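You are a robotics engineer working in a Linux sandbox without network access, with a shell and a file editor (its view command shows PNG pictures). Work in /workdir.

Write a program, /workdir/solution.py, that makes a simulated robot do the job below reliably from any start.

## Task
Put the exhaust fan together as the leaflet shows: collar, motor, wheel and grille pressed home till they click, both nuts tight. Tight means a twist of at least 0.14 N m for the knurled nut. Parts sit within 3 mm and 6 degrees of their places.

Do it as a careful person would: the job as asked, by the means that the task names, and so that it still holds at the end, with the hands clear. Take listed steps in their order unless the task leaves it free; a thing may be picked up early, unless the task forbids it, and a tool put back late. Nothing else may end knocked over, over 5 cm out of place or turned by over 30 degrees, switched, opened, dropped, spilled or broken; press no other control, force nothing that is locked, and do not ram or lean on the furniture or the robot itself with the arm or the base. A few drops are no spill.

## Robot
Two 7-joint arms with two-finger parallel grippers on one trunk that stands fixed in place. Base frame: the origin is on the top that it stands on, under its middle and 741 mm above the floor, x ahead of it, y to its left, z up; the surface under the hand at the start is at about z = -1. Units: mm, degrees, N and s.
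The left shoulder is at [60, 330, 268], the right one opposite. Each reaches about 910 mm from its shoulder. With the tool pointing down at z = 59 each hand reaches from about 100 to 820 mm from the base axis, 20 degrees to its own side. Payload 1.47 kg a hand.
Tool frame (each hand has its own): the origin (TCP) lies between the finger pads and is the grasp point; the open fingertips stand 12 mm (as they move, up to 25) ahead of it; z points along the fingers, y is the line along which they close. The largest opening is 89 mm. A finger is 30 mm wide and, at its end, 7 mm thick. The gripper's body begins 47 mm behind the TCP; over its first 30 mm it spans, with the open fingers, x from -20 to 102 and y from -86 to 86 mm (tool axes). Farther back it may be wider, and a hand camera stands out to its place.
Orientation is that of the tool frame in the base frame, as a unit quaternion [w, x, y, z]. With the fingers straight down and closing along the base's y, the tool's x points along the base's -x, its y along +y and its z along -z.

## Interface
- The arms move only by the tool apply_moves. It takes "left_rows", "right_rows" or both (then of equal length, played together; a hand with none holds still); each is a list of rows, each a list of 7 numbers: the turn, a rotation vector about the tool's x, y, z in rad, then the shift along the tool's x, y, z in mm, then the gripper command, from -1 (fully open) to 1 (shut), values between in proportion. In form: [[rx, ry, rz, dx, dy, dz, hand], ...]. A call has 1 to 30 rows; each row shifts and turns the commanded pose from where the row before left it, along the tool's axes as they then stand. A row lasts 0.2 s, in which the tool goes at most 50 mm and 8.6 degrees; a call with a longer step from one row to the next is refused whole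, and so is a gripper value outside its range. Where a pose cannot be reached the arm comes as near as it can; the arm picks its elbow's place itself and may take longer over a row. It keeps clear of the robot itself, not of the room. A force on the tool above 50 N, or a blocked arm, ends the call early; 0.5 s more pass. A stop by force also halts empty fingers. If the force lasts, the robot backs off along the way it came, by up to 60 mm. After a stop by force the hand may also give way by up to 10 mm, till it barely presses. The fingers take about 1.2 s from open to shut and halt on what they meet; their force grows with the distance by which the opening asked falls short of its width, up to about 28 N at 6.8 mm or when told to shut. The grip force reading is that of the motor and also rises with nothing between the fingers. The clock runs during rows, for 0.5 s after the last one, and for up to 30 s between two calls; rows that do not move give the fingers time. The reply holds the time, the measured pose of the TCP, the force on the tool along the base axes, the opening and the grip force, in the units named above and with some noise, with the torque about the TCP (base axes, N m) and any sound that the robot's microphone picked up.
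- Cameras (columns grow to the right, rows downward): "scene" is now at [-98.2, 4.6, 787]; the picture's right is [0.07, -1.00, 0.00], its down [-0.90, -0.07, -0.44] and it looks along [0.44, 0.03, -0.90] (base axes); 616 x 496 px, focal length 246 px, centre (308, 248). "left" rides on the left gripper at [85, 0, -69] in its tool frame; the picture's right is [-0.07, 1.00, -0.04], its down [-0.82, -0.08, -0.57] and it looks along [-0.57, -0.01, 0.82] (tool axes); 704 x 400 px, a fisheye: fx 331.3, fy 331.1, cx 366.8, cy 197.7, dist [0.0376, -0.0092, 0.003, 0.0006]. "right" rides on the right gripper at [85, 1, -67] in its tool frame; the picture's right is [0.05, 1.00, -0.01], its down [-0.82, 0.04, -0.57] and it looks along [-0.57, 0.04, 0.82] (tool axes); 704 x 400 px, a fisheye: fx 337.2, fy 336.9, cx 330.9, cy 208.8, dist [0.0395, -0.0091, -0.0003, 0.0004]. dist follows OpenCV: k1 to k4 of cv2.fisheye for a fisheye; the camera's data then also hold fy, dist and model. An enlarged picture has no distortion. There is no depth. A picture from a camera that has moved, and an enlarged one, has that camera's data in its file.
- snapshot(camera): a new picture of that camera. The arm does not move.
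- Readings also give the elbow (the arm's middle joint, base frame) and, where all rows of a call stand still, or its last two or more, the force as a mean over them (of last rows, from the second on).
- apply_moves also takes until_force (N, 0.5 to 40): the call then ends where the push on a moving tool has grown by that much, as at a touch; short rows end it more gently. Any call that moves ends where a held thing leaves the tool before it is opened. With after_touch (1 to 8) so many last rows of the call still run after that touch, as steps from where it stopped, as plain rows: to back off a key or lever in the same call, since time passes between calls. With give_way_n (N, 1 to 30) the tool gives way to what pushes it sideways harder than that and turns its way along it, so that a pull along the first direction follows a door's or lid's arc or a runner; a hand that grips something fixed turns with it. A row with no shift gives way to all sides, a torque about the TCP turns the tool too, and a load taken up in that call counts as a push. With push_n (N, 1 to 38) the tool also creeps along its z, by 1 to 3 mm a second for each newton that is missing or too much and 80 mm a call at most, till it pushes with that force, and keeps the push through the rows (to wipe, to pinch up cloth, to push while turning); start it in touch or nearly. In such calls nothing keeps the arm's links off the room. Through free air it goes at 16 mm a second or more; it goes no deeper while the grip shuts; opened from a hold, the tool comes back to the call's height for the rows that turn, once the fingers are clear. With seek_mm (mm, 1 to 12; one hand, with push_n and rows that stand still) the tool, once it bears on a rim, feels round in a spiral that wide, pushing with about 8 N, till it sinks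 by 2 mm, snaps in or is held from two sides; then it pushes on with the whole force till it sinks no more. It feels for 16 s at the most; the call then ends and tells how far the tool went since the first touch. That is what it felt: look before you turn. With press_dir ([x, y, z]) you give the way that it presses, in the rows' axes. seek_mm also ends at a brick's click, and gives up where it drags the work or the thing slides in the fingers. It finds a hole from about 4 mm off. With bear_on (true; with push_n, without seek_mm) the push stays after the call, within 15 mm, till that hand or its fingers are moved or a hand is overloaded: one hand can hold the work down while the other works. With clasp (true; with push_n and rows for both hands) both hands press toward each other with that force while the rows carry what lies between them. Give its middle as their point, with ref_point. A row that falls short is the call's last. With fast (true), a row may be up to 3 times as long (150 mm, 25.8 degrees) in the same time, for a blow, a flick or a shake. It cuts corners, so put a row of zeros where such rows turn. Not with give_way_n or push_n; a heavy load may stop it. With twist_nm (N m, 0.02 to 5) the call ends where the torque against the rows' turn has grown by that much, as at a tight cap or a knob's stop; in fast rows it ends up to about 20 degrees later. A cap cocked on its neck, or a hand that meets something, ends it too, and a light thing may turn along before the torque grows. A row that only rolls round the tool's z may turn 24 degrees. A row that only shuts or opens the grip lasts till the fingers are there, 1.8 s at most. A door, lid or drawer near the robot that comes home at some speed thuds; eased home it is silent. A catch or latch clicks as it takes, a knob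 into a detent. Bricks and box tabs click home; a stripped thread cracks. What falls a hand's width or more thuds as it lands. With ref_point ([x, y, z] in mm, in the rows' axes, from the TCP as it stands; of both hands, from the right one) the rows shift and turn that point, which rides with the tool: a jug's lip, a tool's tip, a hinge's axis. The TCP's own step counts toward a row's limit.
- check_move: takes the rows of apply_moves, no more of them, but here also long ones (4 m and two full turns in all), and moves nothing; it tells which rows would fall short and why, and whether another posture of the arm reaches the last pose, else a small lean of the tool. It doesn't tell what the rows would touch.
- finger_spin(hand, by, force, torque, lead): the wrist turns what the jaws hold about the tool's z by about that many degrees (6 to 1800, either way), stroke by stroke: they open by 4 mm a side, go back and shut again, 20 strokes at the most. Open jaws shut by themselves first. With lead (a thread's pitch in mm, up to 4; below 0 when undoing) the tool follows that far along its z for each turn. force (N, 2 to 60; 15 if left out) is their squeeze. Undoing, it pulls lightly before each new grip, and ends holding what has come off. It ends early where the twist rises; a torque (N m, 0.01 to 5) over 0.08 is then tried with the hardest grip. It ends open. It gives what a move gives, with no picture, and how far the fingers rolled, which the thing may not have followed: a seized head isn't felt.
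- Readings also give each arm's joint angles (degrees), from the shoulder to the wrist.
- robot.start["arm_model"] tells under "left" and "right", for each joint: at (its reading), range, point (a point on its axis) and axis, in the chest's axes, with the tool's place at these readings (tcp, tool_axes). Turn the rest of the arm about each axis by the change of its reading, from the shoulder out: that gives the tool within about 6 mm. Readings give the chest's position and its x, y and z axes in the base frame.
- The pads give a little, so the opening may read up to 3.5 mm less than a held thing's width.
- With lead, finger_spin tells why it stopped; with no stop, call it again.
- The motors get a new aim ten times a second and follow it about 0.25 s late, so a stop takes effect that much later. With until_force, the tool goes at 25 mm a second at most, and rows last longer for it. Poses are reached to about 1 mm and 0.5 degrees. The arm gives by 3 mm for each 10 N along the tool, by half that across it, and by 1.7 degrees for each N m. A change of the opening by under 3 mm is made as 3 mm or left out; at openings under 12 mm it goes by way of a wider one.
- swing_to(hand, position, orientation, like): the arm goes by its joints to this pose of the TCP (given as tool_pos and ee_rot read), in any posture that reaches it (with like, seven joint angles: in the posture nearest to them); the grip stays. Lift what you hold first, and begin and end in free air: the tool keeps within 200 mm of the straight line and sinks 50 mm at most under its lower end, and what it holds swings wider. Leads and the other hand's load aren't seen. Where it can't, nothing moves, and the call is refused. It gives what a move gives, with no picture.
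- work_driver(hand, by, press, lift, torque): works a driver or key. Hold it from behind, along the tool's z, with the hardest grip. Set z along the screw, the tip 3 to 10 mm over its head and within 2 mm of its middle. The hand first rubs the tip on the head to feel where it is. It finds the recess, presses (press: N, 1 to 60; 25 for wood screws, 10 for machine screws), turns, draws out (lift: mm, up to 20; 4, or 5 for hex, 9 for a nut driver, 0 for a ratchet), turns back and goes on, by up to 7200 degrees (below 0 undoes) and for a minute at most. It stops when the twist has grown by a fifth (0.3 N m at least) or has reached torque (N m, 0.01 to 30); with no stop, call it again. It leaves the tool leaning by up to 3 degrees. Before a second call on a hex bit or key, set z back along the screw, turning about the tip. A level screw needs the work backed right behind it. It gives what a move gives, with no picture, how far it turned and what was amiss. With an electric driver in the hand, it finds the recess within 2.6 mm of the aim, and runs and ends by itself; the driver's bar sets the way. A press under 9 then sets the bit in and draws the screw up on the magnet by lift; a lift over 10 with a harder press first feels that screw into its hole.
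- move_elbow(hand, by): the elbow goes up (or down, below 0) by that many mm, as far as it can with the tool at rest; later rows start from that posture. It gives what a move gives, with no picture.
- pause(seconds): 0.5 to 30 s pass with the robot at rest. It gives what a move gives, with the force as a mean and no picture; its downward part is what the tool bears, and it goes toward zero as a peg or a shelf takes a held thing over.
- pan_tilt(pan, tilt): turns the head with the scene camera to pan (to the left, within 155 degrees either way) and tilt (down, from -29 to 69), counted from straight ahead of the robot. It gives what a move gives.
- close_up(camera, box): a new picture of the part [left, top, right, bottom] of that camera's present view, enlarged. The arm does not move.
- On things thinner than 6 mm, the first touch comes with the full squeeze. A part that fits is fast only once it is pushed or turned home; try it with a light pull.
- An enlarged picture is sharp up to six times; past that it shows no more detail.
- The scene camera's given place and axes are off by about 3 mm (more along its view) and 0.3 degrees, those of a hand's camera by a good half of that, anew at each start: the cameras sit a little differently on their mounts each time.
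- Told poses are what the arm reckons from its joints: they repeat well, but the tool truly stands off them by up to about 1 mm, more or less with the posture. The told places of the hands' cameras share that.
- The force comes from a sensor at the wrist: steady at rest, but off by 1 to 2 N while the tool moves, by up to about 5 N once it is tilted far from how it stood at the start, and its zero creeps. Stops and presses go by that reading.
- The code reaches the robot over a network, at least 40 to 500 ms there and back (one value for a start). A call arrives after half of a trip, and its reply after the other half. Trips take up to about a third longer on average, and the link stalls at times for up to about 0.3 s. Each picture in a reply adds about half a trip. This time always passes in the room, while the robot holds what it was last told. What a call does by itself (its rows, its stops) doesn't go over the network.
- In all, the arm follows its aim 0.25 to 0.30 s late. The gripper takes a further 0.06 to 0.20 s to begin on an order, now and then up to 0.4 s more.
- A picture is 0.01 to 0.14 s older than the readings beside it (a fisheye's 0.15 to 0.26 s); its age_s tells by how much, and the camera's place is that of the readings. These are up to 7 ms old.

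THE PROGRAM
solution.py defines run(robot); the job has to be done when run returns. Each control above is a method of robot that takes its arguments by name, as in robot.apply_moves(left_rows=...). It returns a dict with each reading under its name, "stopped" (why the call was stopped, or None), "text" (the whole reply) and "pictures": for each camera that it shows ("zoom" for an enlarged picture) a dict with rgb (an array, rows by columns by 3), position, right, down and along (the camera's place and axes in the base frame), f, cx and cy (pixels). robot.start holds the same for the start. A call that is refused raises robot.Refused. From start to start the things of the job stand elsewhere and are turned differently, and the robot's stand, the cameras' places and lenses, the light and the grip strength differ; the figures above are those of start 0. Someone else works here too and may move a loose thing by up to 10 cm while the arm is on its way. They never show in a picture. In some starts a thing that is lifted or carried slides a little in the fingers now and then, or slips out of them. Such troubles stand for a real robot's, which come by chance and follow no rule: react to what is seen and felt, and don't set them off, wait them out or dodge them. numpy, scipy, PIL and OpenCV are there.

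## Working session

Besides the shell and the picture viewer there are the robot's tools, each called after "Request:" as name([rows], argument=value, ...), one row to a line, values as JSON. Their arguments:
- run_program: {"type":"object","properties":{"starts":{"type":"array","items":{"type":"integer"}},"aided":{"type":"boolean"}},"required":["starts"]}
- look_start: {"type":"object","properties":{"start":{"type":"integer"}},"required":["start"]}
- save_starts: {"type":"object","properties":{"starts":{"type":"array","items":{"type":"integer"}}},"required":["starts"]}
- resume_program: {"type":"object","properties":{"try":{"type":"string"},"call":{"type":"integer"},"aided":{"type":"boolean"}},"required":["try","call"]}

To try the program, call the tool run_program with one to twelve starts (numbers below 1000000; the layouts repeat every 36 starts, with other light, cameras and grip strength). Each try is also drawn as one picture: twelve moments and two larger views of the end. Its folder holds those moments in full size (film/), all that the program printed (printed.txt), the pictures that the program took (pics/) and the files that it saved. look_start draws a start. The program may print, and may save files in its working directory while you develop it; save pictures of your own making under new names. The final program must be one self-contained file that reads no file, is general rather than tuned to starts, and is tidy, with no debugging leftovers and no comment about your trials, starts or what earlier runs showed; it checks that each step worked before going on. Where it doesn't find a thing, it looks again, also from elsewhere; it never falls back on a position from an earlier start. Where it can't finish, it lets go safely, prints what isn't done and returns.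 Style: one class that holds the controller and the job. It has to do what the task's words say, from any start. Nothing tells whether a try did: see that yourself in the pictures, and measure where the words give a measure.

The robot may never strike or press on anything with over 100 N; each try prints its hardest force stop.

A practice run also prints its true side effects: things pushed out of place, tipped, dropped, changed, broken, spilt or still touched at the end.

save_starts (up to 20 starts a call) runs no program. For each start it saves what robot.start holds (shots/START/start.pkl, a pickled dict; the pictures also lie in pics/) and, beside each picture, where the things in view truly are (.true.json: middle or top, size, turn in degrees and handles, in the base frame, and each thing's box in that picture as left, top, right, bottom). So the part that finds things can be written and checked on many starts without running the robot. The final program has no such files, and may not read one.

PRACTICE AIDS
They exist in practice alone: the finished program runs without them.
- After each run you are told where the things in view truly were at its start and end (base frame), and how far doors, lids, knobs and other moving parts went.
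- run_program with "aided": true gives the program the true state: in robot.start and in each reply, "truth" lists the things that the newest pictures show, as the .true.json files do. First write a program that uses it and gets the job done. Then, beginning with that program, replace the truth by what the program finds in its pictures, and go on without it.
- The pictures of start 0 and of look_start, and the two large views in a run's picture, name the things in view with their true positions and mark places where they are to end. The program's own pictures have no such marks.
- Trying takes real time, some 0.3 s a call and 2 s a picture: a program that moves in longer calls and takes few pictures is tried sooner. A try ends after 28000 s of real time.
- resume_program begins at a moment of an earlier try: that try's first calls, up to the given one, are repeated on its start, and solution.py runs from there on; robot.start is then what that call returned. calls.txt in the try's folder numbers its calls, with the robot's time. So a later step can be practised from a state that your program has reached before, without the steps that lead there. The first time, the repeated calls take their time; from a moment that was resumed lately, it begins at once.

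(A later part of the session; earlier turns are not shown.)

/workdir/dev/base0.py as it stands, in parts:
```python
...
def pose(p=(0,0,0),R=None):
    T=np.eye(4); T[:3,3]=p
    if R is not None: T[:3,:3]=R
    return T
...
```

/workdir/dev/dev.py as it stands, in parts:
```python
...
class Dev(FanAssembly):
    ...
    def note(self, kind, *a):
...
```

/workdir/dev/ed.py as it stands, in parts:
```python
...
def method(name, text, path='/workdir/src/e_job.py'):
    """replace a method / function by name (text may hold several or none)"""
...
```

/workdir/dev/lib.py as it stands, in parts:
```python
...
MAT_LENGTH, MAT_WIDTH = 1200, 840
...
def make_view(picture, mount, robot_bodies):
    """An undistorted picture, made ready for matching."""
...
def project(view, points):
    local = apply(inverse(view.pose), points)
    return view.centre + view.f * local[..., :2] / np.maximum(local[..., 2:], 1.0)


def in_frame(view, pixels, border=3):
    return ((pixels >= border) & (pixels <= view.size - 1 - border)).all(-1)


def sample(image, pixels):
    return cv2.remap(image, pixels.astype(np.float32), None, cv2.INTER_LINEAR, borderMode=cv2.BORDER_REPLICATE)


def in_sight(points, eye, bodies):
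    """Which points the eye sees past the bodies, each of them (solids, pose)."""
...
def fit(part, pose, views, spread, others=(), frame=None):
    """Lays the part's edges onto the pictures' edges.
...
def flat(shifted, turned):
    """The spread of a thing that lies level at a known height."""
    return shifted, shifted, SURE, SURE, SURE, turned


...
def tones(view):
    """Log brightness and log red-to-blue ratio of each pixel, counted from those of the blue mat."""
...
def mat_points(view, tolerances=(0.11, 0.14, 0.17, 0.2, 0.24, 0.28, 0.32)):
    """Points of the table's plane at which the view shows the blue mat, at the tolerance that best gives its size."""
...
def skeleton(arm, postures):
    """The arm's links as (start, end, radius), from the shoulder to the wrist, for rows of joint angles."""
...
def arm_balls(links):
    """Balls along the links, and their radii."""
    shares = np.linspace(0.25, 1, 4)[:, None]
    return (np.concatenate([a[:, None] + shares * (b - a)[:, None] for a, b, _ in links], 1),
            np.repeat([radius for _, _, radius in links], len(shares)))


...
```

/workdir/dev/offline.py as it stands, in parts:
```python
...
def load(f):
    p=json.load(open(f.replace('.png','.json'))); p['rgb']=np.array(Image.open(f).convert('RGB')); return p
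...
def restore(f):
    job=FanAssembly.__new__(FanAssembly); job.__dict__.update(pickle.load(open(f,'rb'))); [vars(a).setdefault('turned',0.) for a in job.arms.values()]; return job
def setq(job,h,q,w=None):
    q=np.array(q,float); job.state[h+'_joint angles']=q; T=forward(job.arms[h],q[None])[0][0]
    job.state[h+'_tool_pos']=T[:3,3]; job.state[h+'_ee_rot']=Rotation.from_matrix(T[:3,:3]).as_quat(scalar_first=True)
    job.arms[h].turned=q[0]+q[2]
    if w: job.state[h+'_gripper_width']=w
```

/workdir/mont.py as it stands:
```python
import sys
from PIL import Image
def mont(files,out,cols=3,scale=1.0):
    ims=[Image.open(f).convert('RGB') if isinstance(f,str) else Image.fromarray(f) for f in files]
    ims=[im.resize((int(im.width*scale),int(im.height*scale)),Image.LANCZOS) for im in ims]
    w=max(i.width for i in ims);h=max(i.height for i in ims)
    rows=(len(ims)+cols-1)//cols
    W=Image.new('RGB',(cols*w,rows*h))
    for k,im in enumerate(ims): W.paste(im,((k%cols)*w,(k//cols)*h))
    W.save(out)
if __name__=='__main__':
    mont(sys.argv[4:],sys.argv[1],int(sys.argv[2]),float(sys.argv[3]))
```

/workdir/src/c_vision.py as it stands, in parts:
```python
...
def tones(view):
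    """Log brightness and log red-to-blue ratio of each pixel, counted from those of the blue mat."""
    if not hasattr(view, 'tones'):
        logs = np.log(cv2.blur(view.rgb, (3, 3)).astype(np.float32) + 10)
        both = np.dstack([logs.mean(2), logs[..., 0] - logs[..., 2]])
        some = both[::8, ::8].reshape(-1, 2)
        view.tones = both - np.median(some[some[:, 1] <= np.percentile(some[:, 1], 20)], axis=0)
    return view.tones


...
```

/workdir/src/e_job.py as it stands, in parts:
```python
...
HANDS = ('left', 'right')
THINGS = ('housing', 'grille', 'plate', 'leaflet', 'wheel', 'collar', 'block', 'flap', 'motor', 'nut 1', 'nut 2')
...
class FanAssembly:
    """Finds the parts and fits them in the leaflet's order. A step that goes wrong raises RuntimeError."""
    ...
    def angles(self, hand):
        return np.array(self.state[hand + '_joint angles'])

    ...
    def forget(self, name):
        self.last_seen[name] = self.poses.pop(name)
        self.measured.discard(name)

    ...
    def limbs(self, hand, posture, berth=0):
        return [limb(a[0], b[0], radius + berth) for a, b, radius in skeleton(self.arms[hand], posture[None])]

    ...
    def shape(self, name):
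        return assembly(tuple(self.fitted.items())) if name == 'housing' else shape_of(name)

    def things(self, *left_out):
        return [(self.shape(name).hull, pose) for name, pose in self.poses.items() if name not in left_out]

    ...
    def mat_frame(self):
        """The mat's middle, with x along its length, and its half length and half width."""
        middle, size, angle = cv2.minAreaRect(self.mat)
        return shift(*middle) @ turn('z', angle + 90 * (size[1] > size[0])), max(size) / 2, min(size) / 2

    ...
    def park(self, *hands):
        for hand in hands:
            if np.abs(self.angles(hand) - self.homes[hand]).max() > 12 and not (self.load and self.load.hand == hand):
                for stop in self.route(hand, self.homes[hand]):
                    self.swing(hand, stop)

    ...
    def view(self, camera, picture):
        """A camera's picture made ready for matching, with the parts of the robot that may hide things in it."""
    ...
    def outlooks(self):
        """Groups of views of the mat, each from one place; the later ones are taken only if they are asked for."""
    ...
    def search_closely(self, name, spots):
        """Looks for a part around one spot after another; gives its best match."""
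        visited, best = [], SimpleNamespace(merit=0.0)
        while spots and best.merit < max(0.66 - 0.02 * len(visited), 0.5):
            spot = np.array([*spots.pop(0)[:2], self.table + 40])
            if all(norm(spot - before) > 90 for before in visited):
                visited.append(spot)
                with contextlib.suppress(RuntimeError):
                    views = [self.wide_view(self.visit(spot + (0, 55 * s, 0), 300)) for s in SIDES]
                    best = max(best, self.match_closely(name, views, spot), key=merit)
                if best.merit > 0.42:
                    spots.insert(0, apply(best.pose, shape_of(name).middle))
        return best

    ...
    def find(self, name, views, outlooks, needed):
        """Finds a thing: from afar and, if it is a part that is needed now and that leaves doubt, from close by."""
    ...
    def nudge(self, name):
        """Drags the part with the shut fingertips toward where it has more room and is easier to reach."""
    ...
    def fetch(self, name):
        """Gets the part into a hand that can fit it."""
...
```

Request:
run_program(starts=[168,169,170,171,172,173,174,175,176,177,178,179])

```text
start 168: the program ran to its end; ended at 1102 s after 396 calls; force stops 0; side effects: none; picture: runs/056_start168/film.png
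truly, at the start (base frame, mm): fan housing middle [211.0, -56.0, 53.0], turned -78.0 degrees; damper flap middle [369.0, -441.0, 51.0], turned -111.0 degrees; inlet plate middle [538.0, -408.0, 11.0], turned 9.0 degrees; duct collar middle [69.0, 150.0, 33.0], turned -55.0 degrees; fan motor middle [390.0, -70.0, 27.0], turned -58.0 degrees; blower wheel middle [435.0, -198.0, 22.0], turned 93.0 degrees; knurled nut middle [225.0, -288.0, 8.0], turned 25.0 degrees; knurled nut middle [467.0, -104.0, 8.0], turned -122.0 degrees; fan grille middle [356.0, 289.0, 27.0], turned 81.0 degrees; slotted block middle [369.0, -443.0, 17.0], turned -111.0 degrees; leaflet middle [688.0, -17.0, 132.0], turned -84.0 degrees
truly, at the end (base frame, mm): fan housing middle [212.0, -51.0, 53.0], turned -78.0 degrees; damper flap middle [235.0, -163.0, 58.0], turned -78.0 degrees; inlet plate middle [211.0, -47.0, 106.0], turned -79.0 degrees; duct collar middle [237.0, -174.0, 52.0], turned -79.0 degrees; fan motor middle [211.0, -47.0, 31.0], turned -137.0 degrees; blower wheel middle [211.0, -47.0, 60.0], turned 149.0 degrees; knurled nut middle [195.0, 30.0, 105.0], turned -35.0 degrees; knurled nut middle [227.0, -125.0, 105.0], turned -167.0 degrees; fan grille middle [211.0, -47.0, 117.0], turned 11.0 degrees
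Trying again, as the plate was not between the fingers.
The fan is assembled.

start 169: the program ran to its end; ended at 1072 s after 425 calls; force stops 0; side effects: none; picture: runs/056_start169/film.png
truly, at the start (base frame, mm): fan housing middle [281.0, -48.0, 48.0], turned -87.0 degrees; damper flap middle [271.0, -465.0, 47.0], turned -96.0 degrees; inlet plate middle [479.0, -426.0, 6.0], turned -18.0 degrees; duct collar middle [393.0, -235.0, 29.0], turned 51.0 degrees; fan motor middle [94.0, -148.0, 23.0], turned 147.0 degrees; blower wheel middle [197.0, 214.0, 18.0], turned 2.0 degrees; knurled nut middle [477.0, -127.0, 3.0], turned 73.0 degrees; knurled nut middle [147.0, -279.0, 3.0], turned 58.0 degrees; fan grille middle [378.0, 254.0, 23.0], turned -98.0 degrees; leaflet middle [659.0, -53.0, 127.0], turned -87.0 degrees; slotted block middle [271.0, -466.0, 13.0], turned -96.0 degrees
truly, at the end (base frame, mm): fan housing middle [281.0, -46.0, 48.0], turned -88.0 degrees; damper flap middle [286.0, -159.0, 54.0], turned -88.0 degrees; inlet plate middle [281.0, -42.0, 101.0], turned -88.0 degrees; duct collar middle [286.0, -172.0, 48.0], turned -88.0 degrees; blower wheel middle [281.0, -42.0, 56.0], turned 19.0 degrees; knurled nut middle [284.0, -121.0, 100.0], turned 90.0 degrees; fan grille middle [281.0, -42.0, 112.0], turned -177.0 degrees
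Trying again, as the left arm was stopped on its way.
Trying again, as the right arm was stopped on its way.
The fan is assembled.

start 170: the program ran to its end; ended at 898 s after 375 calls; force stops 0; side effects: none; picture: runs/056_start170/film.png
truly, at the start (base frame, mm): fan housing middle [412.0, -60.0, 49.0], turned -79.0 degrees; damper flap middle [185.0, -433.0, 47.0], turned -102.0 degrees; inlet plate middle [460.0, -367.0, 7.0], turned 80.0 degrees; duct collar middle [175.0, 189.0, 29.0], turned 25.0 degrees; fan motor middle [235.0, 64.0, 23.0], turned 98.0 degrees; blower wheel middle [274.0, -305.0, 18.0], turned 87.0 degrees; knurled nut middle [-4.0, -176.0, 4.0], turned 173.0 degrees; knurled nut middle [246.0, -119.0, 4.0], turned 120.0 degrees; fan grille middle [399.0, 203.0, 23.0], turned -80.0 degrees; leaflet middle [670.0, -32.0, 128.0], turned -86.0 degrees; slotted block middle [185.0, -434.0, 13.0], turned -102.0 degrees
truly, at the end (base frame, mm): fan housing middle [412.0, -62.0, 49.0], turned -79.0 degrees; damper flap middle [433.0, -173.0, 55.0], turned -79.0 degrees; inlet plate middle [411.0, -58.0, 102.0], turned 101.0 degrees; duct collar middle [436.0, -184.0, 48.0], turned -79.0 degrees; fan motor middle [411.0, -57.0, 27.0], turned 38.0 degrees; blower wheel middle [411.0, -57.0, 57.0], turned 83.0 degrees; knurled nut middle [427.0, -135.0, 101.0], turned 73.0 degrees; knurled nut middle [396.0, 20.0, 101.0], turned -136.0 degrees; fan grille middle [411.0, -57.0, 113.0], turned -168.0 degrees
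The fan is assembled.

start 171: the program ran to its end; ended at 1148 s after 428 calls; force stops 0; side effects: none; picture: runs/056_start171/film.png
truly, at the start (base frame, mm): fan housing middle [401.0, 145.0, 49.0], turned 14.0 degrees; damper flap middle [207.0, -312.0, 48.0], turned -86.0 degrees; inlet plate middle [466.0, -293.0, 7.0], turned 107.0 degrees; duct collar middle [118.0, -192.0, 30.0], turned 163.0 degrees; fan motor middle [106.0, 175.0, 24.0], turned -129.0 degrees; blower wheel middle [249.0, 482.0, 19.0], turned -135.0 degrees; knurled nut middle [264.0, -164.0, 4.0], turned -129.0 degrees; knurled nut middle [206.0, 71.0, 4.0], turned -33.0 degrees; fan grille middle [510.0, 458.0, 24.0], turned -4.0 degrees; leaflet middle [693.0, 70.0, 128.0], turned -90.0 degrees
truly, at the end (base frame, mm): fan housing middle [402.0, 147.0, 49.0], turned 13.0 degrees; damper flap middle [511.0, 171.0, 55.0], turned -167.0 degrees; inlet plate middle [398.0, 147.0, 102.0], turned -167.0 degrees; duct collar middle [524.0, 175.0, 49.0], turned 13.0 degrees; fan motor middle [398.0, 146.0, 28.0], turned 97.0 degrees; blower wheel middle [398.0, 146.0, 57.0], turned 102.0 degrees; knurled nut middle [321.0, 129.0, 101.0], turned -88.0 degrees; knurled nut middle [475.0, 164.0, 101.0], turned -3.0 degrees; fan grille middle [398.0, 146.0, 113.0], turned -77.0 degrees
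Trying again, as the motor slipped out of the fingers.
Trying again, as the grille slipped out of the fingers.
The fan is assembled.

start 172: the program ran to its end; ended at 1032 s after 418 calls; force stops 0; side effects: none; picture: runs/056_start172/film.png
truly, at the start (base frame, mm): fan housing middle [308.0, 39.0, 51.0], turned -101.0 degrees; damper flap middle [179.0, -393.0, 49.0], turned -103.0 degrees; inlet plate middle [456.0, -399.0, 9.0], turned 13.0 degrees; duct collar middle [304.0, 404.0, 31.0], turned -48.0 degrees; fan motor middle [115.0, 114.0, 25.0], turned -60.0 degrees; blower wheel middle [493.0, -62.0, 20.0], turned 74.0 degrees; knurled nut middle [18.0, -100.0, 6.0], turned -149.0 degrees; knurled nut middle [236.0, -104.0, 6.0], turned 117.0 degrees; fan grille middle [550.0, 334.0, 25.0], turned -98.0 degrees; leaflet middle [672.0, -38.0, 130.0], turned -94.0 degrees
truly, at the end (base frame, mm): fan housing middle [308.0, 39.0, 51.0], turned -101.0 degrees; damper flap middle [285.0, -72.0, 56.0], turned -101.0 degrees; inlet plate middle [308.0, 44.0, 104.0], turned 79.0 degrees; duct collar middle [283.0, -84.0, 50.0], turned -101.0 degrees; fan motor middle [308.0, 43.0, 29.0], turned -27.0 degrees; blower wheel middle [308.0, 43.0, 58.0], turned 93.0 degrees; knurled nut middle [324.0, 121.0, 103.0], turned -73.0 degrees; knurled nut middle [293.0, -34.0, 103.0], turned -158.0 degrees; fan grille middle [308.0, 43.0, 114.0], turned -101.0 degrees
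The fan is assembled.

start 173: the program ran to its end; ended at 4 s after 3 calls; force stops 0; side effects: none; picture: runs/056_start173/film.png
truly, at the start (base frame, mm): fan housing middle [266.0, 54.0, 794.0], turned 5.0 degrees; duct collar middle [-19.0, -39.0, 774.0], turned 14.0 degrees; fan motor middle [25.0, 95.0, 768.0], turned 166.0 degrees; fan grille middle [298.0, 324.0, 768.0], turned -177.0 degrees
truly, at the end (base frame, mm): fan housing middle [266.0, 54.0, 794.0], turned 5.0 degrees; duct collar middle [-19.0, -39.0, 774.0], turned 14.0 degrees; fan motor middle [25.0, 95.0, 768.0], turned 166.0 degrees; fan grille middle [298.0, 324.0, 768.0], turned -177.0 degrees
Stopped, as the left arm was stopped on its way. Not done: collar, flap, motor, wheel, plate, nut 1, nut 2, grille.

start 174: the program ran to its end; ended at 931 s after 431 calls; force stops 0; side effects: none; picture: runs/056_start174/film.png
truly, at the start (base frame, mm): fan housing middle [389.0, 53.0, 46.0], turned -118.0 degrees; damper flap middle [229.0, -201.0, 45.0], turned -51.0 degrees; inlet plate middle [478.0, -252.0, 4.0], turned 152.0 degrees; duct collar middle [323.0, 512.0, 27.0], turned -146.0 degrees; fan motor middle [283.0, 316.0, 21.0], turned -87.0 degrees; blower wheel middle [47.0, -161.0, 16.0], turned 14.0 degrees; knurled nut middle [123.0, -63.0, 1.0], turned -26.0 degrees; knurled nut middle [200.0, 87.0, 1.0], turned 131.0 degrees; fan grille middle [463.0, 330.0, 21.0], turned 174.0 degrees; leaflet middle [695.0, 79.0, 125.0], turned -93.0 degrees; slotted block middle [230.0, -202.0, 11.0], turned -51.0 degrees
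truly, at the end (base frame, mm): fan housing middle [389.0, 52.0, 46.0], turned -118.0 degrees; damper flap middle [335.0, -48.0, 52.0], turned -118.0 degrees; inlet plate middle [391.0, 55.0, 99.0], turned 62.0 degrees; duct collar middle [330.0, -59.0, 46.0], turned -118.0 degrees; fan motor middle [391.0, 56.0, 25.0], turned -146.0 degrees; knurled nut middle [354.0, -14.0, 98.0], turned -21.0 degrees; knurled nut middle [428.0, 125.0, 98.0], turned 62.0 degrees; fan grille middle [391.0, 56.0, 110.0], turned 152.0 degrees
The fan is assembled.

start 175: the program ran to its end; ended at 927 s after 381 calls; force stops 0; side effects: none; picture: runs/056_start175/film.png
truly, at the start (base frame, mm): fan housing middle [540.0, -25.0, 47.0], turned -164.0 degrees; damper flap middle [183.0, 185.0, 46.0], turned -178.0 degrees; inlet plate middle [182.0, -97.0, 5.0], turned -110.0 degrees; duct collar middle [288.0, 88.0, 28.0], turned 102.0 degrees; fan motor middle [686.0, 201.0, 22.0], turned 131.0 degrees; blower wheel middle [819.0, 166.0, 17.0], turned -166.0 degrees; knurled nut middle [606.0, 228.0, 2.0], turned -136.0 degrees; knurled nut middle [262.0, 253.0, 2.0], turned 133.0 degrees; fan grille middle [911.0, -163.0, 22.0], turned -91.0 degrees; leaflet middle [533.0, -346.0, 126.0], turned 177.0 degrees; slotted block middle [181.0, 185.0, 12.0], turned -178.0 degrees
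truly, at the end (base frame, mm): fan housing middle [540.0, -24.0, 47.0], turned -164.0 degrees; damper flap middle [432.0, -55.0, 53.0], turned -163.0 degrees; inlet plate middle [544.0, -23.0, 100.0], turned -164.0 degrees; duct collar middle [419.0, -59.0, 47.0], turned -164.0 degrees; fan motor middle [544.0, -23.0, 26.0], turned 163.0 degrees; blower wheel middle [544.0, -23.0, 55.0], turned -165.0 degrees; knurled nut middle [620.0, -1.0, 99.0], turned -145.0 degrees; knurled nut middle [468.0, -45.0, 99.0], turned 27.0 degrees; fan grille middle [544.0, -23.0, 111.0], turned 16.0 degrees
Trying again, as the collar slipped out of the fingers.
The fan is assembled.

start 176: the program ran to its end; ended at 962 s after 416 calls; force stops 0; side effects: none; picture: runs/056_start176/film.png
truly, at the start (base frame, mm): fan housing middle [369.0, 127.0, 44.0], turned -93.0 degrees; damper flap middle [190.0, -275.0, 42.0], turned -122.0 degrees; inlet plate middle [412.0, -167.0, 2.0], turned -94.0 degrees; duct collar middle [149.0, 500.0, 24.0], turned 147.0 degrees; fan motor middle [104.0, 202.0, 18.0], turned -132.0 degrees; blower wheel middle [187.0, -73.0, 13.0], turned 1.0 degrees; knurled nut middle [226.0, 374.0, -1.0], turned -30.0 degrees; knurled nut middle [207.0, 193.0, -1.0], turned -102.0 degrees; fan grille middle [453.0, 490.0, 18.0], turned -159.0 degrees; leaflet middle [649.0, 79.0, 123.0], turned -97.0 degrees
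truly, at the end (base frame, mm): fan housing middle [369.0, 126.0, 44.0], turned -94.0 degrees; damper flap middle [362.0, 14.0, 49.0], turned -93.0 degrees; inlet plate middle [370.0, 130.0, 97.0], turned -94.0 degrees; duct collar middle [361.0, 1.0, 43.0], turned -93.0 degrees; fan motor middle [369.0, 131.0, 22.0], turned -93.0 degrees; blower wheel middle [369.0, 131.0, 51.0], turned 43.0 degrees; knurled nut middle [364.0, 52.0, 96.0], turned -119.0 degrees; knurled nut middle [374.0, 210.0, 96.0], turned -123.0 degrees; fan grille middle [369.0, 131.0, 107.0], turned 176.0 degrees
Trying again, as the motor slipped out of the fingers.
The fan is assembled.

start 177: the program ran to its end; ended at 1014 s after 465 calls; force stops 0; side effects: none; picture: runs/056_start177/film.png
truly, at the start (base frame, mm): fan housing middle [278.0, 209.0, 49.0], turned -4.0 degrees; damper flap middle [281.0, -247.0, 47.0], turned -104.0 degrees; inlet plate middle [477.0, -228.0, 7.0], turned 118.0 degrees; duct collar middle [127.0, -39.0, 29.0], turned -85.0 degrees; fan motor middle [474.0, 172.0, 23.0], turned -55.0 degrees; blower wheel middle [100.0, 522.0, 18.0], turned 143.0 degrees; knurled nut middle [499.0, 102.0, 4.0], turned 137.0 degrees; knurled nut middle [26.0, 239.0, 4.0], turned 168.0 degrees; fan grille middle [405.0, 496.0, 23.0], turned -83.0 degrees; leaflet middle [657.0, 173.0, 128.0], turned -89.0 degrees; slotted block middle [280.0, -248.0, 13.0], turned -104.0 degrees
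truly, at the end (base frame, mm): fan housing middle [277.0, 165.0, 49.0], turned -4.0 degrees; damper flap middle [389.0, 157.0, 54.0], turned -4.0 degrees; inlet plate middle [273.0, 164.0, 102.0], turned 176.0 degrees; duct collar middle [402.0, 156.0, 48.0], turned -4.0 degrees; fan motor middle [273.0, 165.0, 27.0], turned -39.0 degrees; blower wheel middle [273.0, 165.0, 56.0], turned -26.0 degrees; knurled nut middle [351.0, 159.0, 101.0], turned 42.0 degrees; fan grille middle [273.0, 165.0, 112.0], turned 176.0 degrees
Trying again, as the fingers did not get to the collar.
Trying again, as the plate slipped out of the fingers.
The fan is assembled.

start 178: the program ran to its end; ended at 1002 s after 419 calls; force stops 0; side effects: none; picture: runs/056_start178/film.png
truly, at the start (base frame, mm): fan housing middle [579.0, 165.0, 53.0], turned -126.0 degrees; damper flap middle [157.0, 191.0, 51.0], turned -175.0 degrees; inlet plate middle [311.0, 32.0, 11.0], turned -11.0 degrees; duct collar middle [907.0, 95.0, 33.0], turned 77.0 degrees; fan motor middle [652.0, -94.0, 27.0], turned -17.0 degrees; blower wheel middle [524.0, -74.0, 22.0], turned -34.0 degrees; knurled nut middle [364.0, 185.0, 8.0], turned -137.0 degrees; knurled nut middle [165.0, -60.0, 8.0], turned 38.0 degrees; fan grille middle [876.0, -125.0, 27.0], turned -119.0 degrees; leaflet middle [491.0, -325.0, 132.0], turned 175.0 degrees; slotted block middle [156.0, 191.0, 17.0], turned -175.0 degrees
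truly, at the end (base frame, mm): fan housing middle [581.0, 167.0, 53.0], turned -126.0 degrees; damper flap middle [514.0, 75.0, 58.0], turned -126.0 degrees; inlet plate middle [584.0, 170.0, 106.0], turned 54.0 degrees; duct collar middle [507.0, 66.0, 52.0], turned -125.0 degrees; fan motor middle [583.0, 171.0, 31.0], turned 24.0 degrees; blower wheel middle [583.0, 171.0, 60.0], turned 5.0 degrees; knurled nut middle [630.0, 235.0, 105.0], turned -120.0 degrees; knurled nut middle [537.0, 107.0, 105.0], turned 65.0 degrees; fan grille middle [583.0, 171.0, 116.0], turned -126.0 degrees
Trying again, as the collar lay where no hand could get at it.
The fan is assembled.

start 179: the program ran to its end; ended at 501 s after 207 calls; force stops 0; side effects: none; picture: runs/056_start179/film.png
truly, at the start (base frame, mm): fan housing middle [522.0, -102.0, 48.0], turned -103.0 degrees; damper flap middle [233.0, 100.0, 47.0], turned -172.0 degrees; inlet plate middle [190.0, -175.0, 6.0], turned -1.0 degrees; duct collar middle [460.0, 200.0, 29.0], turned -35.0 degrees; fan motor middle [691.0, 1.0, 23.0], turned -52.0 degrees; blower wheel middle [813.0, 166.0, 18.0], turned -109.0 degrees; knurled nut middle [370.0, 100.0, 3.0], turned 29.0 degrees; knurled nut middle [247.0, 223.0, 3.0], turned -149.0 degrees; fan grille middle [876.0, -103.0, 23.0], turned -166.0 degrees; leaflet middle [538.0, -362.0, 127.0], turned 180.0 degrees; slotted block middle [232.0, 100.0, 13.0], turned -172.0 degrees
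truly, at the end (base frame, mm): fan housing middle [532.0, -57.0, 48.0], turned -103.0 degrees; damper flap middle [506.0, -168.0, 54.0], turned 77.0 degrees; inlet plate middle [190.0, -175.0, 6.0], turned -1.0 degrees; duct collar middle [503.0, -179.0, 48.0], turned -103.0 degrees; fan motor middle [691.0, 1.0, 23.0], turned -52.0 degrees; blower wheel middle [813.0, 166.0, 18.0], turned -109.0 degrees; knurled nut middle [284.0, 65.0, 3.0], turned 108.0 degrees; knurled nut middle [247.0, 223.0, 3.0], turned -149.0 degrees; fan grille middle [876.0, -103.0, 23.0], turned -166.0 degrees
Trying again, as the collar is no longer where it was.
Trying again, as the collar slipped out of the fingers.
Trying again, as no hand reaches the place.
Trying again, as no hand reaches the place.
Trying again, as no hand reaches the place.
Trying again, as no hand reaches the place.
Trying again, as no hand reaches the place.
Trying again, as no hand reaches the place.
Stopped, as the motor could not be fitted. Not done: motor, wheel, plate, nut 1, nut 2, grille.
```

```bash
cd /workdir && ./lg 056_start179 200 | grep -v "cpu" | sed -n '/flap_0/,/motor_2/p' | grep -v "search [^h]" | head -50; echo ----; cat runs/056_start173/log.txt | cut -c1-300; echo ----; ./lg 056_start169 330 | grep -v "search\|cpu" | grep -B5 "TROUBLE"
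```

```text
== state 127 flap_0
 PLAN flap left 31.6 (24, np.int64(0)) 5.0 False
 measure flap 0.80/0.78 [230.77 99.64 3.32] d [-11.26 -1.46 0.96 -0.13 2.41 -0.42] o014_flap.jpg
 load flap 0.65/0.84 [ 505.2 -169.86 112.16] d [ 3.45 -0.41 -1.95 -0.12 -4.22 -0.02] o015_flap.jpg
 measure housing 0.75/0.64 [533.06 -52.26 -5. ] d [-0.07 -0.35 0.63 -0.01 0.06 -0.07] o016_housing.jpg
 load flap 0.66/0.84 [ 505.11 -168.03 88.28] d [ 1.21 0.15 -0.9 0.01 -1.18 -0.04] o017_flap.jpg
154 464.2 apply l [504.4,-171.2,172.9] F[-0.4,0.0,0.5] w31.9/27.6 {'until_force': 3.5} TOUCH
155 465.9 apply l [504.6,-172.1,172.8] F[-0.7,0.38,6.42] w31.9/27.8 {'push_n': 8, 'give_way_n': 2}
 left [ 0.23 -0.2 64.33 -0.37 0.24 -0.06]
 load flap 0.72/0.84 [ 505.86 -163.09 78.62] d [-3.31 0.11 1.29 0.09 3.51 -0.03] o018_flap.jpg
160 471.8 apply l [506.3,-169.0,172.4] F[-0.3,0.1,0.0] w31.9/27.8 {'until_force': 3.5} TOUCH
161 473.6 apply l [505.9,-168.2,162.7] F[-1.36,0.66,2.34] w31.9/28.0 {'push_n': 8, 'give_way_n': 2}
162 475.3 apply l [505.8,-168.7,142.0] F[-0.15,-0.34,-0.13] w31.9/28.1 {'push_n': 8, 'give_way_n': 2}
163 477.1 apply l [505.9,-168.6,123.0] F[-0.08,-0.29,0.03] w31.9/28.0 {'push_n': 8, 'give_way_n': 2}
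164 478.9 apply l [506.3,-168.9,122.7] F[-1.18,1.47,6.56] w31.9/27.7 {'push_n': 8, 'give_way_n': 2}
 left [ 0.6 0.9 15.18 -0.19 -0.41 0.01]
 measure housing 0.75/0.79 [533.16 -52.31 -5.35] d [ 0.03 0.11 -0.35 -0.02 0.05 0.09] o019_housing.jpg
 measure flap 0.81/0.61 [ 505.92 -166.96 9.02] d [ -0.56 -0.47 -15.31 -0.28 0.74 0.03] o020_flap.jpg
 REL flap 0.3 [ 0.11 0.07 0.32 -0.46 0.28 -0.05]
== state 170 motor_0
 TROUBLE no hand reaches the place
== state 177 motor_1
 TROUBLE no hand reaches the place
== state 183 motor_2
----
1 1.9 apply l [433.3,328.7,436.6] F[0.1,-0.1,0.0] T[0.03,0.01,0.0] w88.9/0.1  the left wrist leant on something, up to 40 N stops so far: 1 stopped in row 7 (left hand): the arm was blocked
3 4.0 swing l [426.6,324.4,423.1] q[-83,-40,50,100,31,107,144] dq144 w88.9/0.0  the left wrist leant on something, up to 43 N hardest press of base, trunk or arm so far: 37 N stops so far: 2 stopped (left hand): the arm was blocked (hand on something outside)
END cpu 0 MB 130
----
 PLAN nut 2 left 23 (34, np.int64(8)) 7.3 False
 RAISED in swing_to swing_to was refused: it found no way there; nothing moved 715.9 [509.3 42.1 371.6] None
 RAISED in swing_to swing_to was refused: it found no way there; nothing moved 717.7 [ 380. -167.8 242.2] None
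 RAISED in swing_to swing_to was refused: it found no way there; nothing moved 719.6 [ 272.6 -240.9 171.2] None
305 722.4 apply l [160.1,-276.6,105.3] F[0.5,-0.1,-0.2] w37.6/0.0 left hand out of reach, approached as far as the arm can: row 8 (row 8: the arm would meet the robot's body; short by 12.0 mm and 1.0 degrees)
 TROUBLE the left arm was stopped on its way
--
 PLAN nut 2 right 23 (10, np.int64(8)) 8.7 False
 RAISED in swing_to swing_to was refused: it found no way there; nothing moved 730.4 [378.9 446.2 560.3] None
 RAISED in swing_to swing_to was refused: it found no way there; nothing moved 738.5 [ 350.3 -315. 337.1] None
 RAISED in swing_to swing_to was refused: it found no way there; nothing moved 740.4 [ 266.8 -274.3 213.5] None
317 743.4 apply r [157.7,-276.3,104.6] F[-0.3,0.1,0.6] w20.4/0.2 right hand out of reach, approached as far as the arm can: row 9 (row 9: the arm would meet the robot's body; short by 10.0 mm and 1.0 degrees)
 TROUBLE the right arm was stopped on its way
```

```bash
cd /workdir && ls runs/056_start173/film runs/056_start173/pics; python3 mont.py v/m.png 3 0.8 runs/056_start173/pics/000_scene.png runs/056_start173/pics/000_left.png $(ls runs/056_start173/film/* | tail -1)
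```

```text
runs/056_start173/film:
00_0s.png
01_0s.png
02_0s.png
03_0s.png
04_0s.png
05_0s.png
06_4s.png
07_4s.png
08_4s.png
09_4s.png
10_4s.png
11_4s.png

runs/056_start173/pics:
000_left.json
000_left.png
000_right.json
000_right.png
000_scene.json
000_scene.png
002_zoom.json
002_zoom.png
```

View /workdir/v/m.png

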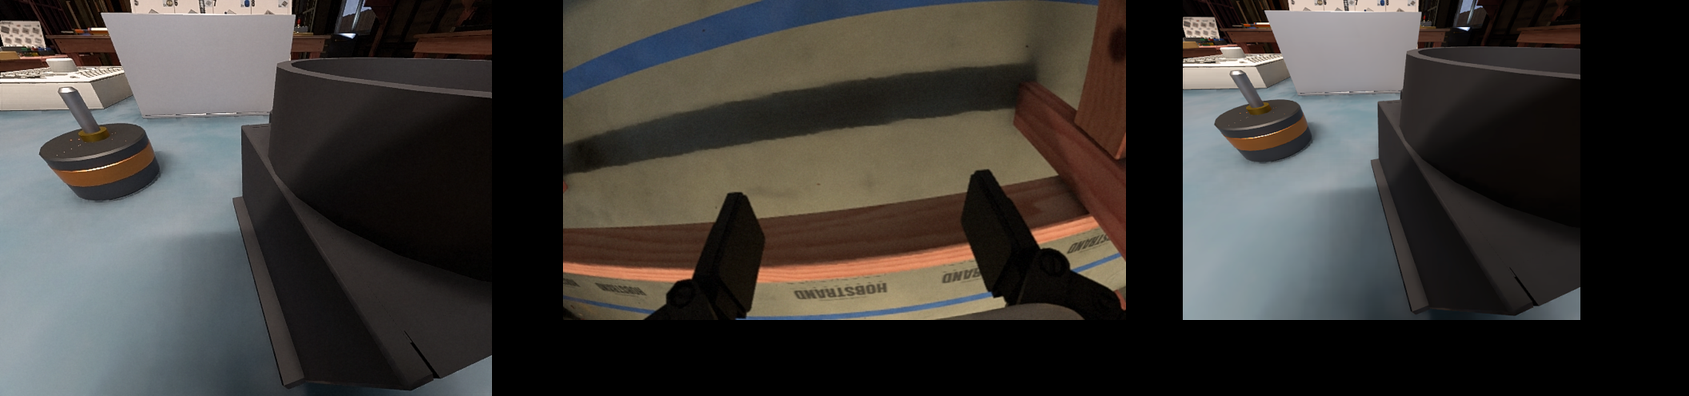

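```bash
cd /workdir && ./lg 056_start179 200 | sed -n '/motor_0/,/motor_1/p' | head -20; cat > dev/t17.py <<'E'
from dev.first import *
import traceback
self=restore('runs/056_start179/state_177_motor_1.pkl'); name='motor'
print({k:v[:3,3].round() for k,v in self.poses.items()}, list(self.last_seen), self.measured)
class R: 
    class Refused(Exception): pass
self.robot=R
try: self.fetch(name)
except Exception: print(traceback.format_exc()[-900:])
E
python3 -m dev.t17
```

```text
== state 170 motor_0
 TROUBLE no hand reaches the place
 cpu 360
== state 177 motor_1
{'grille': array([889., -99.,  -5.]), 'plate': array([ 199., -172.,   -5.]), 'leaflet': array([ 547., -261.,    5.]), 'wheel': array([825., 170.,  -5.]), 'block': array([239., 103.,  -5.]), 'nut 2': array([255., 226.,  -5.]), 'housing': array([533., -52.,  -5.]), 'motor': array([1177.,  137.,   21.]), 'nut 1': array([293.,  68.,  -5.])} ['housing', 'motor', 'collar', 'nut 1'] {'housing', 'flap', 'collar'}
Traceback (most recent call last):
  File "/workdir/dev/t17.py", line 8, in <module>
    try: self.fetch(name)
         ~~~~~~~~~~^^^^^^
  File "/workdir/dev/lib.py", line 1861, in fetch
    self.make_room(name, lambda: self.plan(name))
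    ~~~~~~~~~~~~~~^^^^^^^^^^^^^^^^^^^^^^^^^^^^^^^
  File "/workdir/dev/lib.py", line 1847, in make_room
    self.nudge(name)
    ~~~~~~~~~~^^^^^^
  File "/workdir/dev/lib.py", line 1817, in nudge
    best = self.best_hand(np.concatenate([shift(*top + 6 * UP) @ TOUCHES[::3] for top in tops]), 0)
  File "/workdir/dev/lib.py", line 1941, in best_hand
    raise RuntimeError('no hand reaches the place')
RuntimeError: no hand reaches the place
```

Request:
save_starts(starts=[173,179,169])

```text
shots/173: start.pkl, pics/000_scene.true.json, pics/000_right.true.json, pics/000_left.true.json
shots/179: start.pkl, pics/000_scene.true.json, pics/000_right.true.json, pics/000_left.true.json
shots/169: start.pkl, pics/000_scene.true.json, pics/000_right.true.json, pics/000_left.true.json
```

```bash
cd /workdir && ./lg 056_start179 200 | grep "motor\|== state\|TROUBLE" | head -40; cat > dev/t17.py <<'E'
from dev.first import *
self=restore('runs/056_start179/state_177_motor_1.pkl'); name='motor'
print(self.mat_frame(), self.mat)
for h in HANDS: setq(self,h,self.homes[h])
v=self.view('scene',self.lenses['scene']); m=mat_points(v); p=np.c_[m,np.zeros(len(m))]
for t in (0.11, 0.14, 0.17, 0.2, 0.24, 0.28, 0.32): print(t,cv2.minAreaRect(mat_points(v,[t])))
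im=v.rgb.copy(); u=project(v,p).astype(int); im[u[::3,1],u[::3,0]]=(0,255,0)
u=project(v,self.poses['motor'][:3,3][None])[0].astype(int); cv2.circle(im,tuple(u),12,(255,0,0),1)
Image.fromarray(np.concatenate([v.rgb[:330,150:470],im[:330,150:470]],1)).resize((1280,660)).save('v/m.png')
E
python3 -m dev.t17
```

```text
== state 8 collar_0
 search motor 0.75/1.00 [701.91 4.32 -5. ] d
 search motor 0.17/1.00 [693.46 -7. -4.48] d [ -8.46 -11.31 -0. -0. 0. 0.05]
 search motor 0.25/1.00 [1173.9 119.34 -4.48] d
 search motor 0.18/1.00 [1145.63 103.63 -4.47] d
 search motor 0.31/1.00 [234.01 81.08 -4.47] d
 search motor 0.23/1.00 [1159.97 -301.75 -4.48] d
 search motor 0.17/1.00 [1102.72 128.53 21.86] d
 search motor 0.33/1.00 [1173.03 178. 21.87] d
 search motor 0.25/1.00 [1153.62 133.34 21.86] d
 search motor 0.17/1.00 [1129. 122.32 34.43] d
 search motor 0.23/1.00 [1160.37 182.88 34.43] d
 search motor 0.19/1.00 [1145.72 115.42 34.43] d
 search motor 0.27/1.00 [1176.19 127.94 34.43] d
 search motor 0.42/0.40 [223.63 60.99 -4.48] d
 search motor 0.40/0.41 [223.54 60.61 -4.48] d
 search motor 0.24/0.82 [271.51 108.06 -4.47] d
 search motor 0.27/0.73 [233.49 132.12 -4.48] d
 search motor 0.25/1.00 [228.35 414.79 21.86] d
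 search motor 0.21/1.00 [240.45 414.66 21.86] d
 search motor 0.43/1.00 [233.78 371.39 21.86] d
 search motor 0.39/0.54 [239.79 70.18 21.86] d
 search motor 0.45/0.53 [239.91 64.06 34.43] d
 search motor 0.30/0.94 [243.66 54.62 -4.48] d
 search motor 0.27/0.94 [244.36 52.71 -4.48] d
 search motor 0.19/0.59 [235.59 147.42 -4.48] d
 search motor 0.29/0.90 [241.55 60.44 -4.48] d
 search motor 0.41/0.77 [250.17 87.76 21.86] d
 TROUBLE the collar is no longer where it was
== state 48 collar_1
 search motor 0.25/1.00 [1173.09 119.09 -4.4 ] d
 search motor 0.33/1.00 [233.33 81.16 -4.4 ] d
 search motor 0.18/1.00 [1145.22 103.82 -4.4 ] d
 search motor 0.23/1.00 [1159.72 -301.61 -4.4 ] d
 search motor 0.17/1.00 [1134.66 169.56 21.94] d
 search motor 0.23/1.00 [1159.37 182.77 34.51] d
 search motor 0.17/1.00 [1128.88 122.37 34.51] d
 search motor 0.14/1.00 [1123.45 121.35 34.51] d
 search motor 0.16/1.00 [1144.8 115.42 34.51] d
 search motor 0.41/0.40 [223.8 60.86 -4.4 ] d
(array([[ -1.  ,  -0.02,   0.  , 544.82],
       [  0.02,  -1.  ,   0.  , -47.79],
       [  0.  ,   0.  ,   1.  ,   0.  ],
       [  0.  ,   0.  ,   0.  ,   1.  ]]), 609.7188720703125, 420.81646728515625) [[1160.  350.]
 [1110.  360.]
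 [ 530.  370.]
 [ 270.  370.]
 [ -50.  270.]
 [ -60.  170.]
 [ -70. -260.]
 [ -70. -300.]
 [ 270. -370.]
 [1030. -480.]
 [1130. -480.]
 [1140. -380.]
 [1150. -190.]
 [1160.  180.]]Traceback (most recent call last):
  File "<frozen runpy>", line 203, in _run_module_as_main
  File "<frozen runpy>", line 88, in _run_code
  File "/workdir/dev/t17.py", line 5, in <module>
    v=self.view('scene',self.lenses['scene']); m=mat_points(v); p=np.c_[m,np.zeros(len(m))]
  File "/workdir/dev/lib.py", line 1347, in view
    return make_view(picture, self.trims.get(camera, np.eye(4)), bodies)
  File "/workdir/dev/lib.py", line 424, in make_view
    image = cv2.GaussianBlur(16 * np.sqrt(picture['rgb'].astype(np.float32) + 20), (0, 0), 0.9)
                                          ^^^^^^^^^^^^^^^^^^^^^
AttributeError: 'tuple' object has no attribute 'astype'
```

View /workdir/v/m.png

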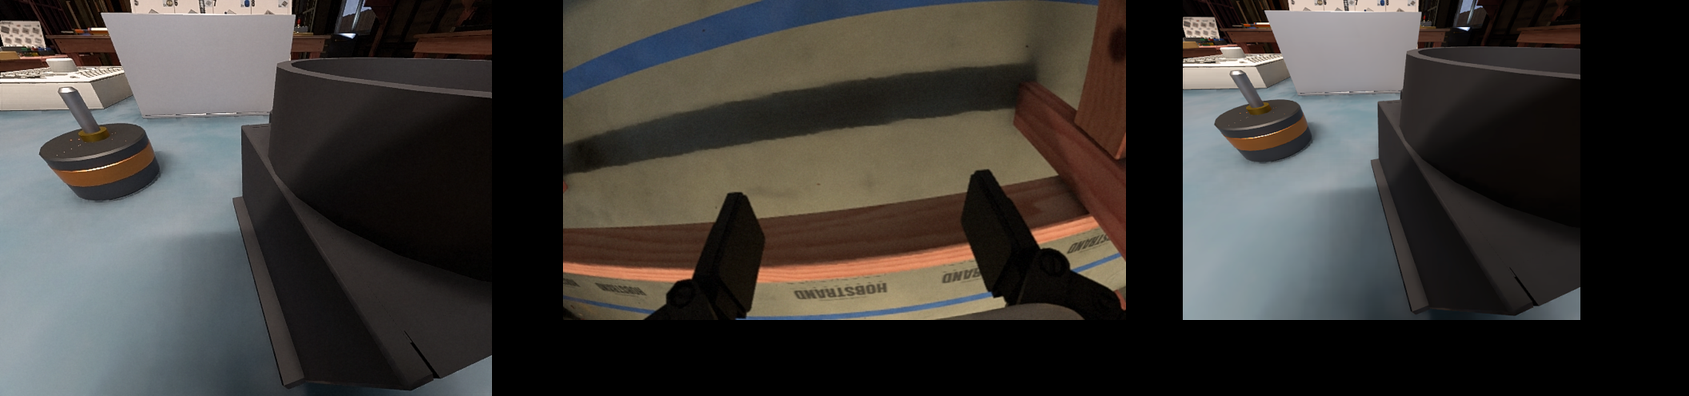

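```bash
cd /workdir && python3 - <<'E'
from dev.ed import *
method('survey','''
    def confirm(self, name, views):
        """Forgets the place of a thing if the views show that it is not there."""
        found = fit(self.shape(name), self.poses[name], views, flat(5, 2), self.things(name))
        if found.seen > 0.5 and found.score < 0.42:
            self.note('search', name, found)
            self.forget(name)
        elif found.seen > 0.5 and name not in self.measured:
            self.poses[name] = found.pose

    def survey(self, *needed):
        """Checks that the things still lie where they were and finds the others; the housing first, as it hides some."""
        self.park(*HANDS)
        loose = [name for name in THINGS[1:] if name not in self.fitted and not (self.load and self.load.name == name)]
        first, *outlooks = itertools.tee(self.outlooks(), len(THINGS) + 1)
        views = next(first)
        for names in (THINGS[:1], loose):
            for name in [name for name in names if name in self.poses]:
                self.confirm(name, views)
            for name in sorted(names, key=lambda name: name in needed):
                if name not in self.poses:
                    self.find(name, views, outlooks.pop(), name in needed)
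''')
sub(J,'''            self.nudge(name)
''','''            with contextlib.suppress(RuntimeError):
                self.nudge(name)
''')
E
cat > dev/t17.py <<'E'
from dev.offline import *
import os
out=[]
for d in sorted(glob.glob('shots/*/start.pkl')):
    n=int(d.split('/')[1]); st=pickle.load(open(d,'rb')); self=FanAssembly(SimpleNamespace(start=st))
    view = make_view(self.lenses['scene'], np.eye(4), [])
    points = np.pad(mat_points(view,[0.11]), ((0, 0), (0, 1)))
    arms = [link for hand in HANDS for link in self.limbs(hand, self.angles(hand), berth=-20)]
    # brightness of the arms' links as the head sees them
    P=np.concatenate([arm_balls(skeleton(self.arms[h],self.angles(h)[None]))[0][0] for h in HANDS]); u=project(view,P); u=u[in_frame(view,u)]
    t=sample(tones(view),u[None])[0]
    out.append((n,round(in_sight(points, view.pose[:3, 3], arms).sum()/max(len(points),1),3),len(points),np.sort(cv2.minAreaRect(points[:,:2])[1]).round().tolist(),len(u),round(float(np.mean(t[:,0]>0.2)),2),np.percentile(t[:,0],[10,25,50]).round(2).tolist()))
out.sort(key=lambda e:e[5])
for o in out[:12]: print(*o)
E
python3 -m dev.t17
```

```text
Traceback (most recent call last):
  File "/workdir/dev/t17.py", line 12, in <module>
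    out.append((n,round(in_sight(points, view.pose[:3, 3], arms).sum()/max(len(points),1),3),len(points),np.sort(cv2.minAreaRect(points[:,:2])[1]).round().tolist(),len(u),round(float(np.mean(t[:,0]>0.2)),2),np.percentile(t[:,0],[10,25,50]).round(2).tolist()))
                                                                                                                 ~~~~~~~~~~~~~~~^^^^^^^^^^^^^^
cv2.error: OpenCV(4.12.0) /io/opencv/modules/imgproc/src/convhull.cpp:143: error: (-215:Assertion failed) total >= 0 && (depth == CV_32F || depth == CV_32S) in function 'convexHull'
```

```bash
cd /workdir && sed -i 's/np.sort(cv2.minAreaRect(points\[:,:2\])\[1\]).round().tolist(),//; s/e:e\[5\]/e:e[4]/' dev/t17.py && python3 -m dev.t17
```

```text
27 1.0 5062 86 0.0 [-0.22, -0.08, 0.0]
1066 0.0 0 58 0.03 [-0.04, -0.02, 0.02]
22 0.0 0 54 0.04 [-0.07, -0.01, 0.01]
173 0.987 1082 104 0.09 [-1.7, -1.54, -0.97]
1073 0.854 4237 104 0.16 [-1.57, -1.25, -0.6]
130 0.999 3742 72 0.57 [0.04, 0.09, 0.29]
35 1.0 1604 61 0.59 [0.02, 0.09, 0.29]
14 0.991 4464 104 0.62 [-0.17, 0.07, 0.34]
1092 1.0 3790 63 0.63 [-0.13, 0.05, 0.41]
1022 0.987 4415 92 0.71 [-0.07, 0.11, 0.39]
53 1.0 5367 68 0.75 [0.08, 0.2, 0.38]
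1058 0.998 5528 104 0.76 [-0.1, 0.21, 0.44]
```

```bash
cd /workdir && cat > dev/t17.py <<'E'
from dev.offline import *
out=[]
for d in sorted(glob.glob('shots/*/start.pkl')):
    n=int(d.split('/')[1]); st=pickle.load(open(d,'rb')); self=FanAssembly(SimpleNamespace(start=st))
    view=self.view('scene',self.lenses['scene']); m=mat_points(view)
    a=cv2.minAreaRect(m)[1]
    out.append((round(a[0]*a[1]/MAT_WIDTH/MAT_LENGTH,2),len(m),n))
out.sort(); print(out[:9],out[-3:]); print(sorted(out,key=lambda e:e[1])[:8])
E
python3 -m dev.t17
```

```text
[(0.0, 0, 22), (0.0, 0, 1066), (0.79, 3930, 1113), (0.81, 2780, 173), (0.83, 4238, 86), (0.88, 3880, 14), (0.89, 4512, 50), (0.91, 4812, 1058), (0.95, 4141, 1022)] [(1.04, 4427, 1025), (1.04, 5184, 1105), (1.1, 2578, 1073)]
[(0.0, 0, 22), (0.0, 0, 1066), (1.1, 2578, 1073), (0.81, 2780, 173), (1.02, 3219, 1088), (0.88, 3880, 14), (0.79, 3930, 1113), (0.95, 4141, 1022)]
```

```bash
cd /workdir && cat > dev/t17.py <<'E'
from dev.offline import *
out=[]
for d in sorted(glob.glob('shots/*/start.pkl')):
    n=int(d.split('/')[1]); st=pickle.load(open(d,'rb')); self=FanAssembly(SimpleNamespace(start=st))
    view = make_view(self.lenses['scene'], np.eye(4), [])
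    P=np.concatenate([arm_balls(skeleton(self.arms[h],self.angles(h)[None]))[0][0] for h in HANDS]); u=project(view,P); u=u[in_frame(view,u)]
    w=sample(tones(view),u[None])[0][:,1]
    g=np.stack(np.meshgrid(*[np.arange(-250,250,10.)]*2,[0.]),-1)[:,:,0]; ref=np.percentile(sample(tones(view),project(view,g))[...,1],12)
    out.append((round(float(np.mean(w-ref<0.1)),2),n,np.percentile(w-ref,[10,25,50]).astype(float).round(2).tolist()))
out.sort(reverse=True)
for o in out[:10]: print(*o)
E
python3 -m dev.t17
```

```text
0.95 1066 [-0.07, -0.05, -0.04]
0.89 22 [0.04, 0.05, 0.06]
0.7 6 [0.05, 0.05, 0.05]
0.66 27 [0.01, 0.01, 0.02]
0.35 1073 [0.05, 0.07, 0.24]
0.33 1064 [0.08, 0.08, 0.2]
0.33 173 [0.05, 0.07, 0.23]
0.26 1040 [0.09, 0.1, 0.24]
0.22 3 [0.07, 0.13, 0.2]
0.19 5 [0.08, 0.12, 0.21]
```

```bash
cd /workdir && python3 mont.py v/m.png 3 0.7 shots/27/pics/000_scene.png shots/6/pics/000_scene.png shots/1088/pics/000_scene.png
```

```text
(no output)
```

View /workdir/v/m.png

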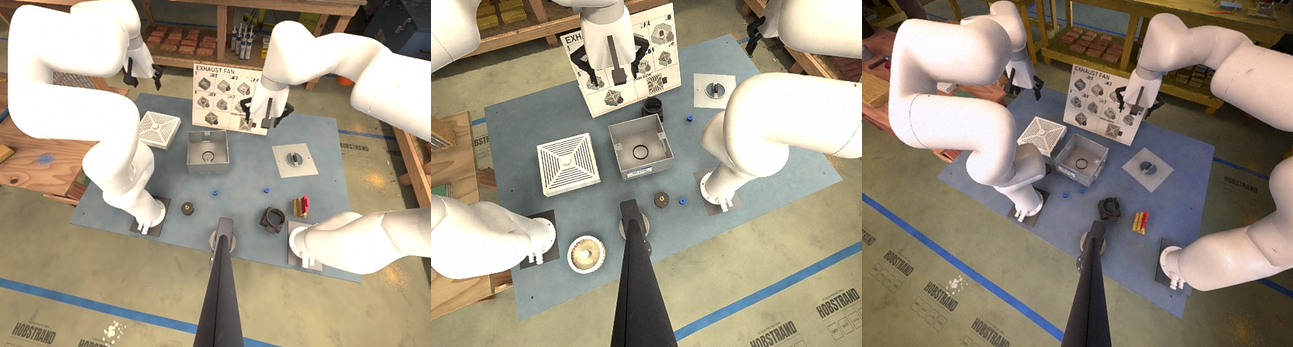

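```bash
cd /workdir && python3 - <<'E'
from dev.ed import *
sub(V,'''        view.tones = both - np.median(''','''        some = some[some[:, 0] <= max(NEARLY_WHITE, np.percentile(some[:, 0], 30))]
        view.tones = both - np.median(''')
E
sed -n 1,9p src/c_vision.py; sed -i '0,/^SURE = .*/s//&\nNEARLY_WHITE = np.log(230)/' src/c_vision.py; grep -n "NEARLY_WHITE" src/*.py
cat > dev/t17.py <<'E'
from dev.offline import *
out=[]
for d in sorted(glob.glob('shots/*/start.pkl')):
    n=int(d.split('/')[1]); st=pickle.load(open(d,'rb')); self=FanAssembly(SimpleNamespace(start=st))
    view = make_view(self.lenses['scene'], np.eye(4), [])
    P=np.concatenate([arm_balls(skeleton(self.arms[h],self.angles(h)[None]))[0][0] for h in HANDS]); u=project(view,P); u=u[in_frame(view,u)]
    l,w=sample(tones(view),u[None])[0].T
    out.append((round(float(np.mean(l+w>0.2)),2),n,len(u),np.percentile(l+w,[10,25,50,75]).astype(float).round(2).tolist()))
out.sort()
for o in out[:10]: print(*o)
E
python3 -m dev.t17
```

```text
# ---------------------------------------------------------------- pictures

SURE = 0.05
MAT_LENGTH, MAT_WIDTH = 1200, 840


def camera_pose(picture):
src/c_vision.py:6:NEARLY_WHITE = np.log(230)
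src/c_vision.py:235:        some = some[some[:, 0] <= max(NEARLY_WHITE, np.percentile(some[:, 0], 30))]
0.04 22 54 [-0.01, 0.02, 0.04, 0.06]
0.05 1066 58 [0.0, 0.02, 0.06, 0.1]
0.12 173 104 [-1.43, -1.32, -0.73, 0.08]
0.23 1073 104 [-1.25, -1.07, -0.36, 0.17]
0.81 1092 63 [0.14, 0.32, 0.68, 0.85]
0.88 14 104 [0.16, 0.4, 0.63, 0.91]
0.89 1058 104 [0.2, 0.45, 0.69, 0.88]
0.92 130 72 [0.22, 0.29, 0.45, 0.6]
0.92 1022 92 [0.25, 0.45, 0.73, 0.93]
0.94 53 68 [0.33, 0.42, 0.64, 0.75]
```

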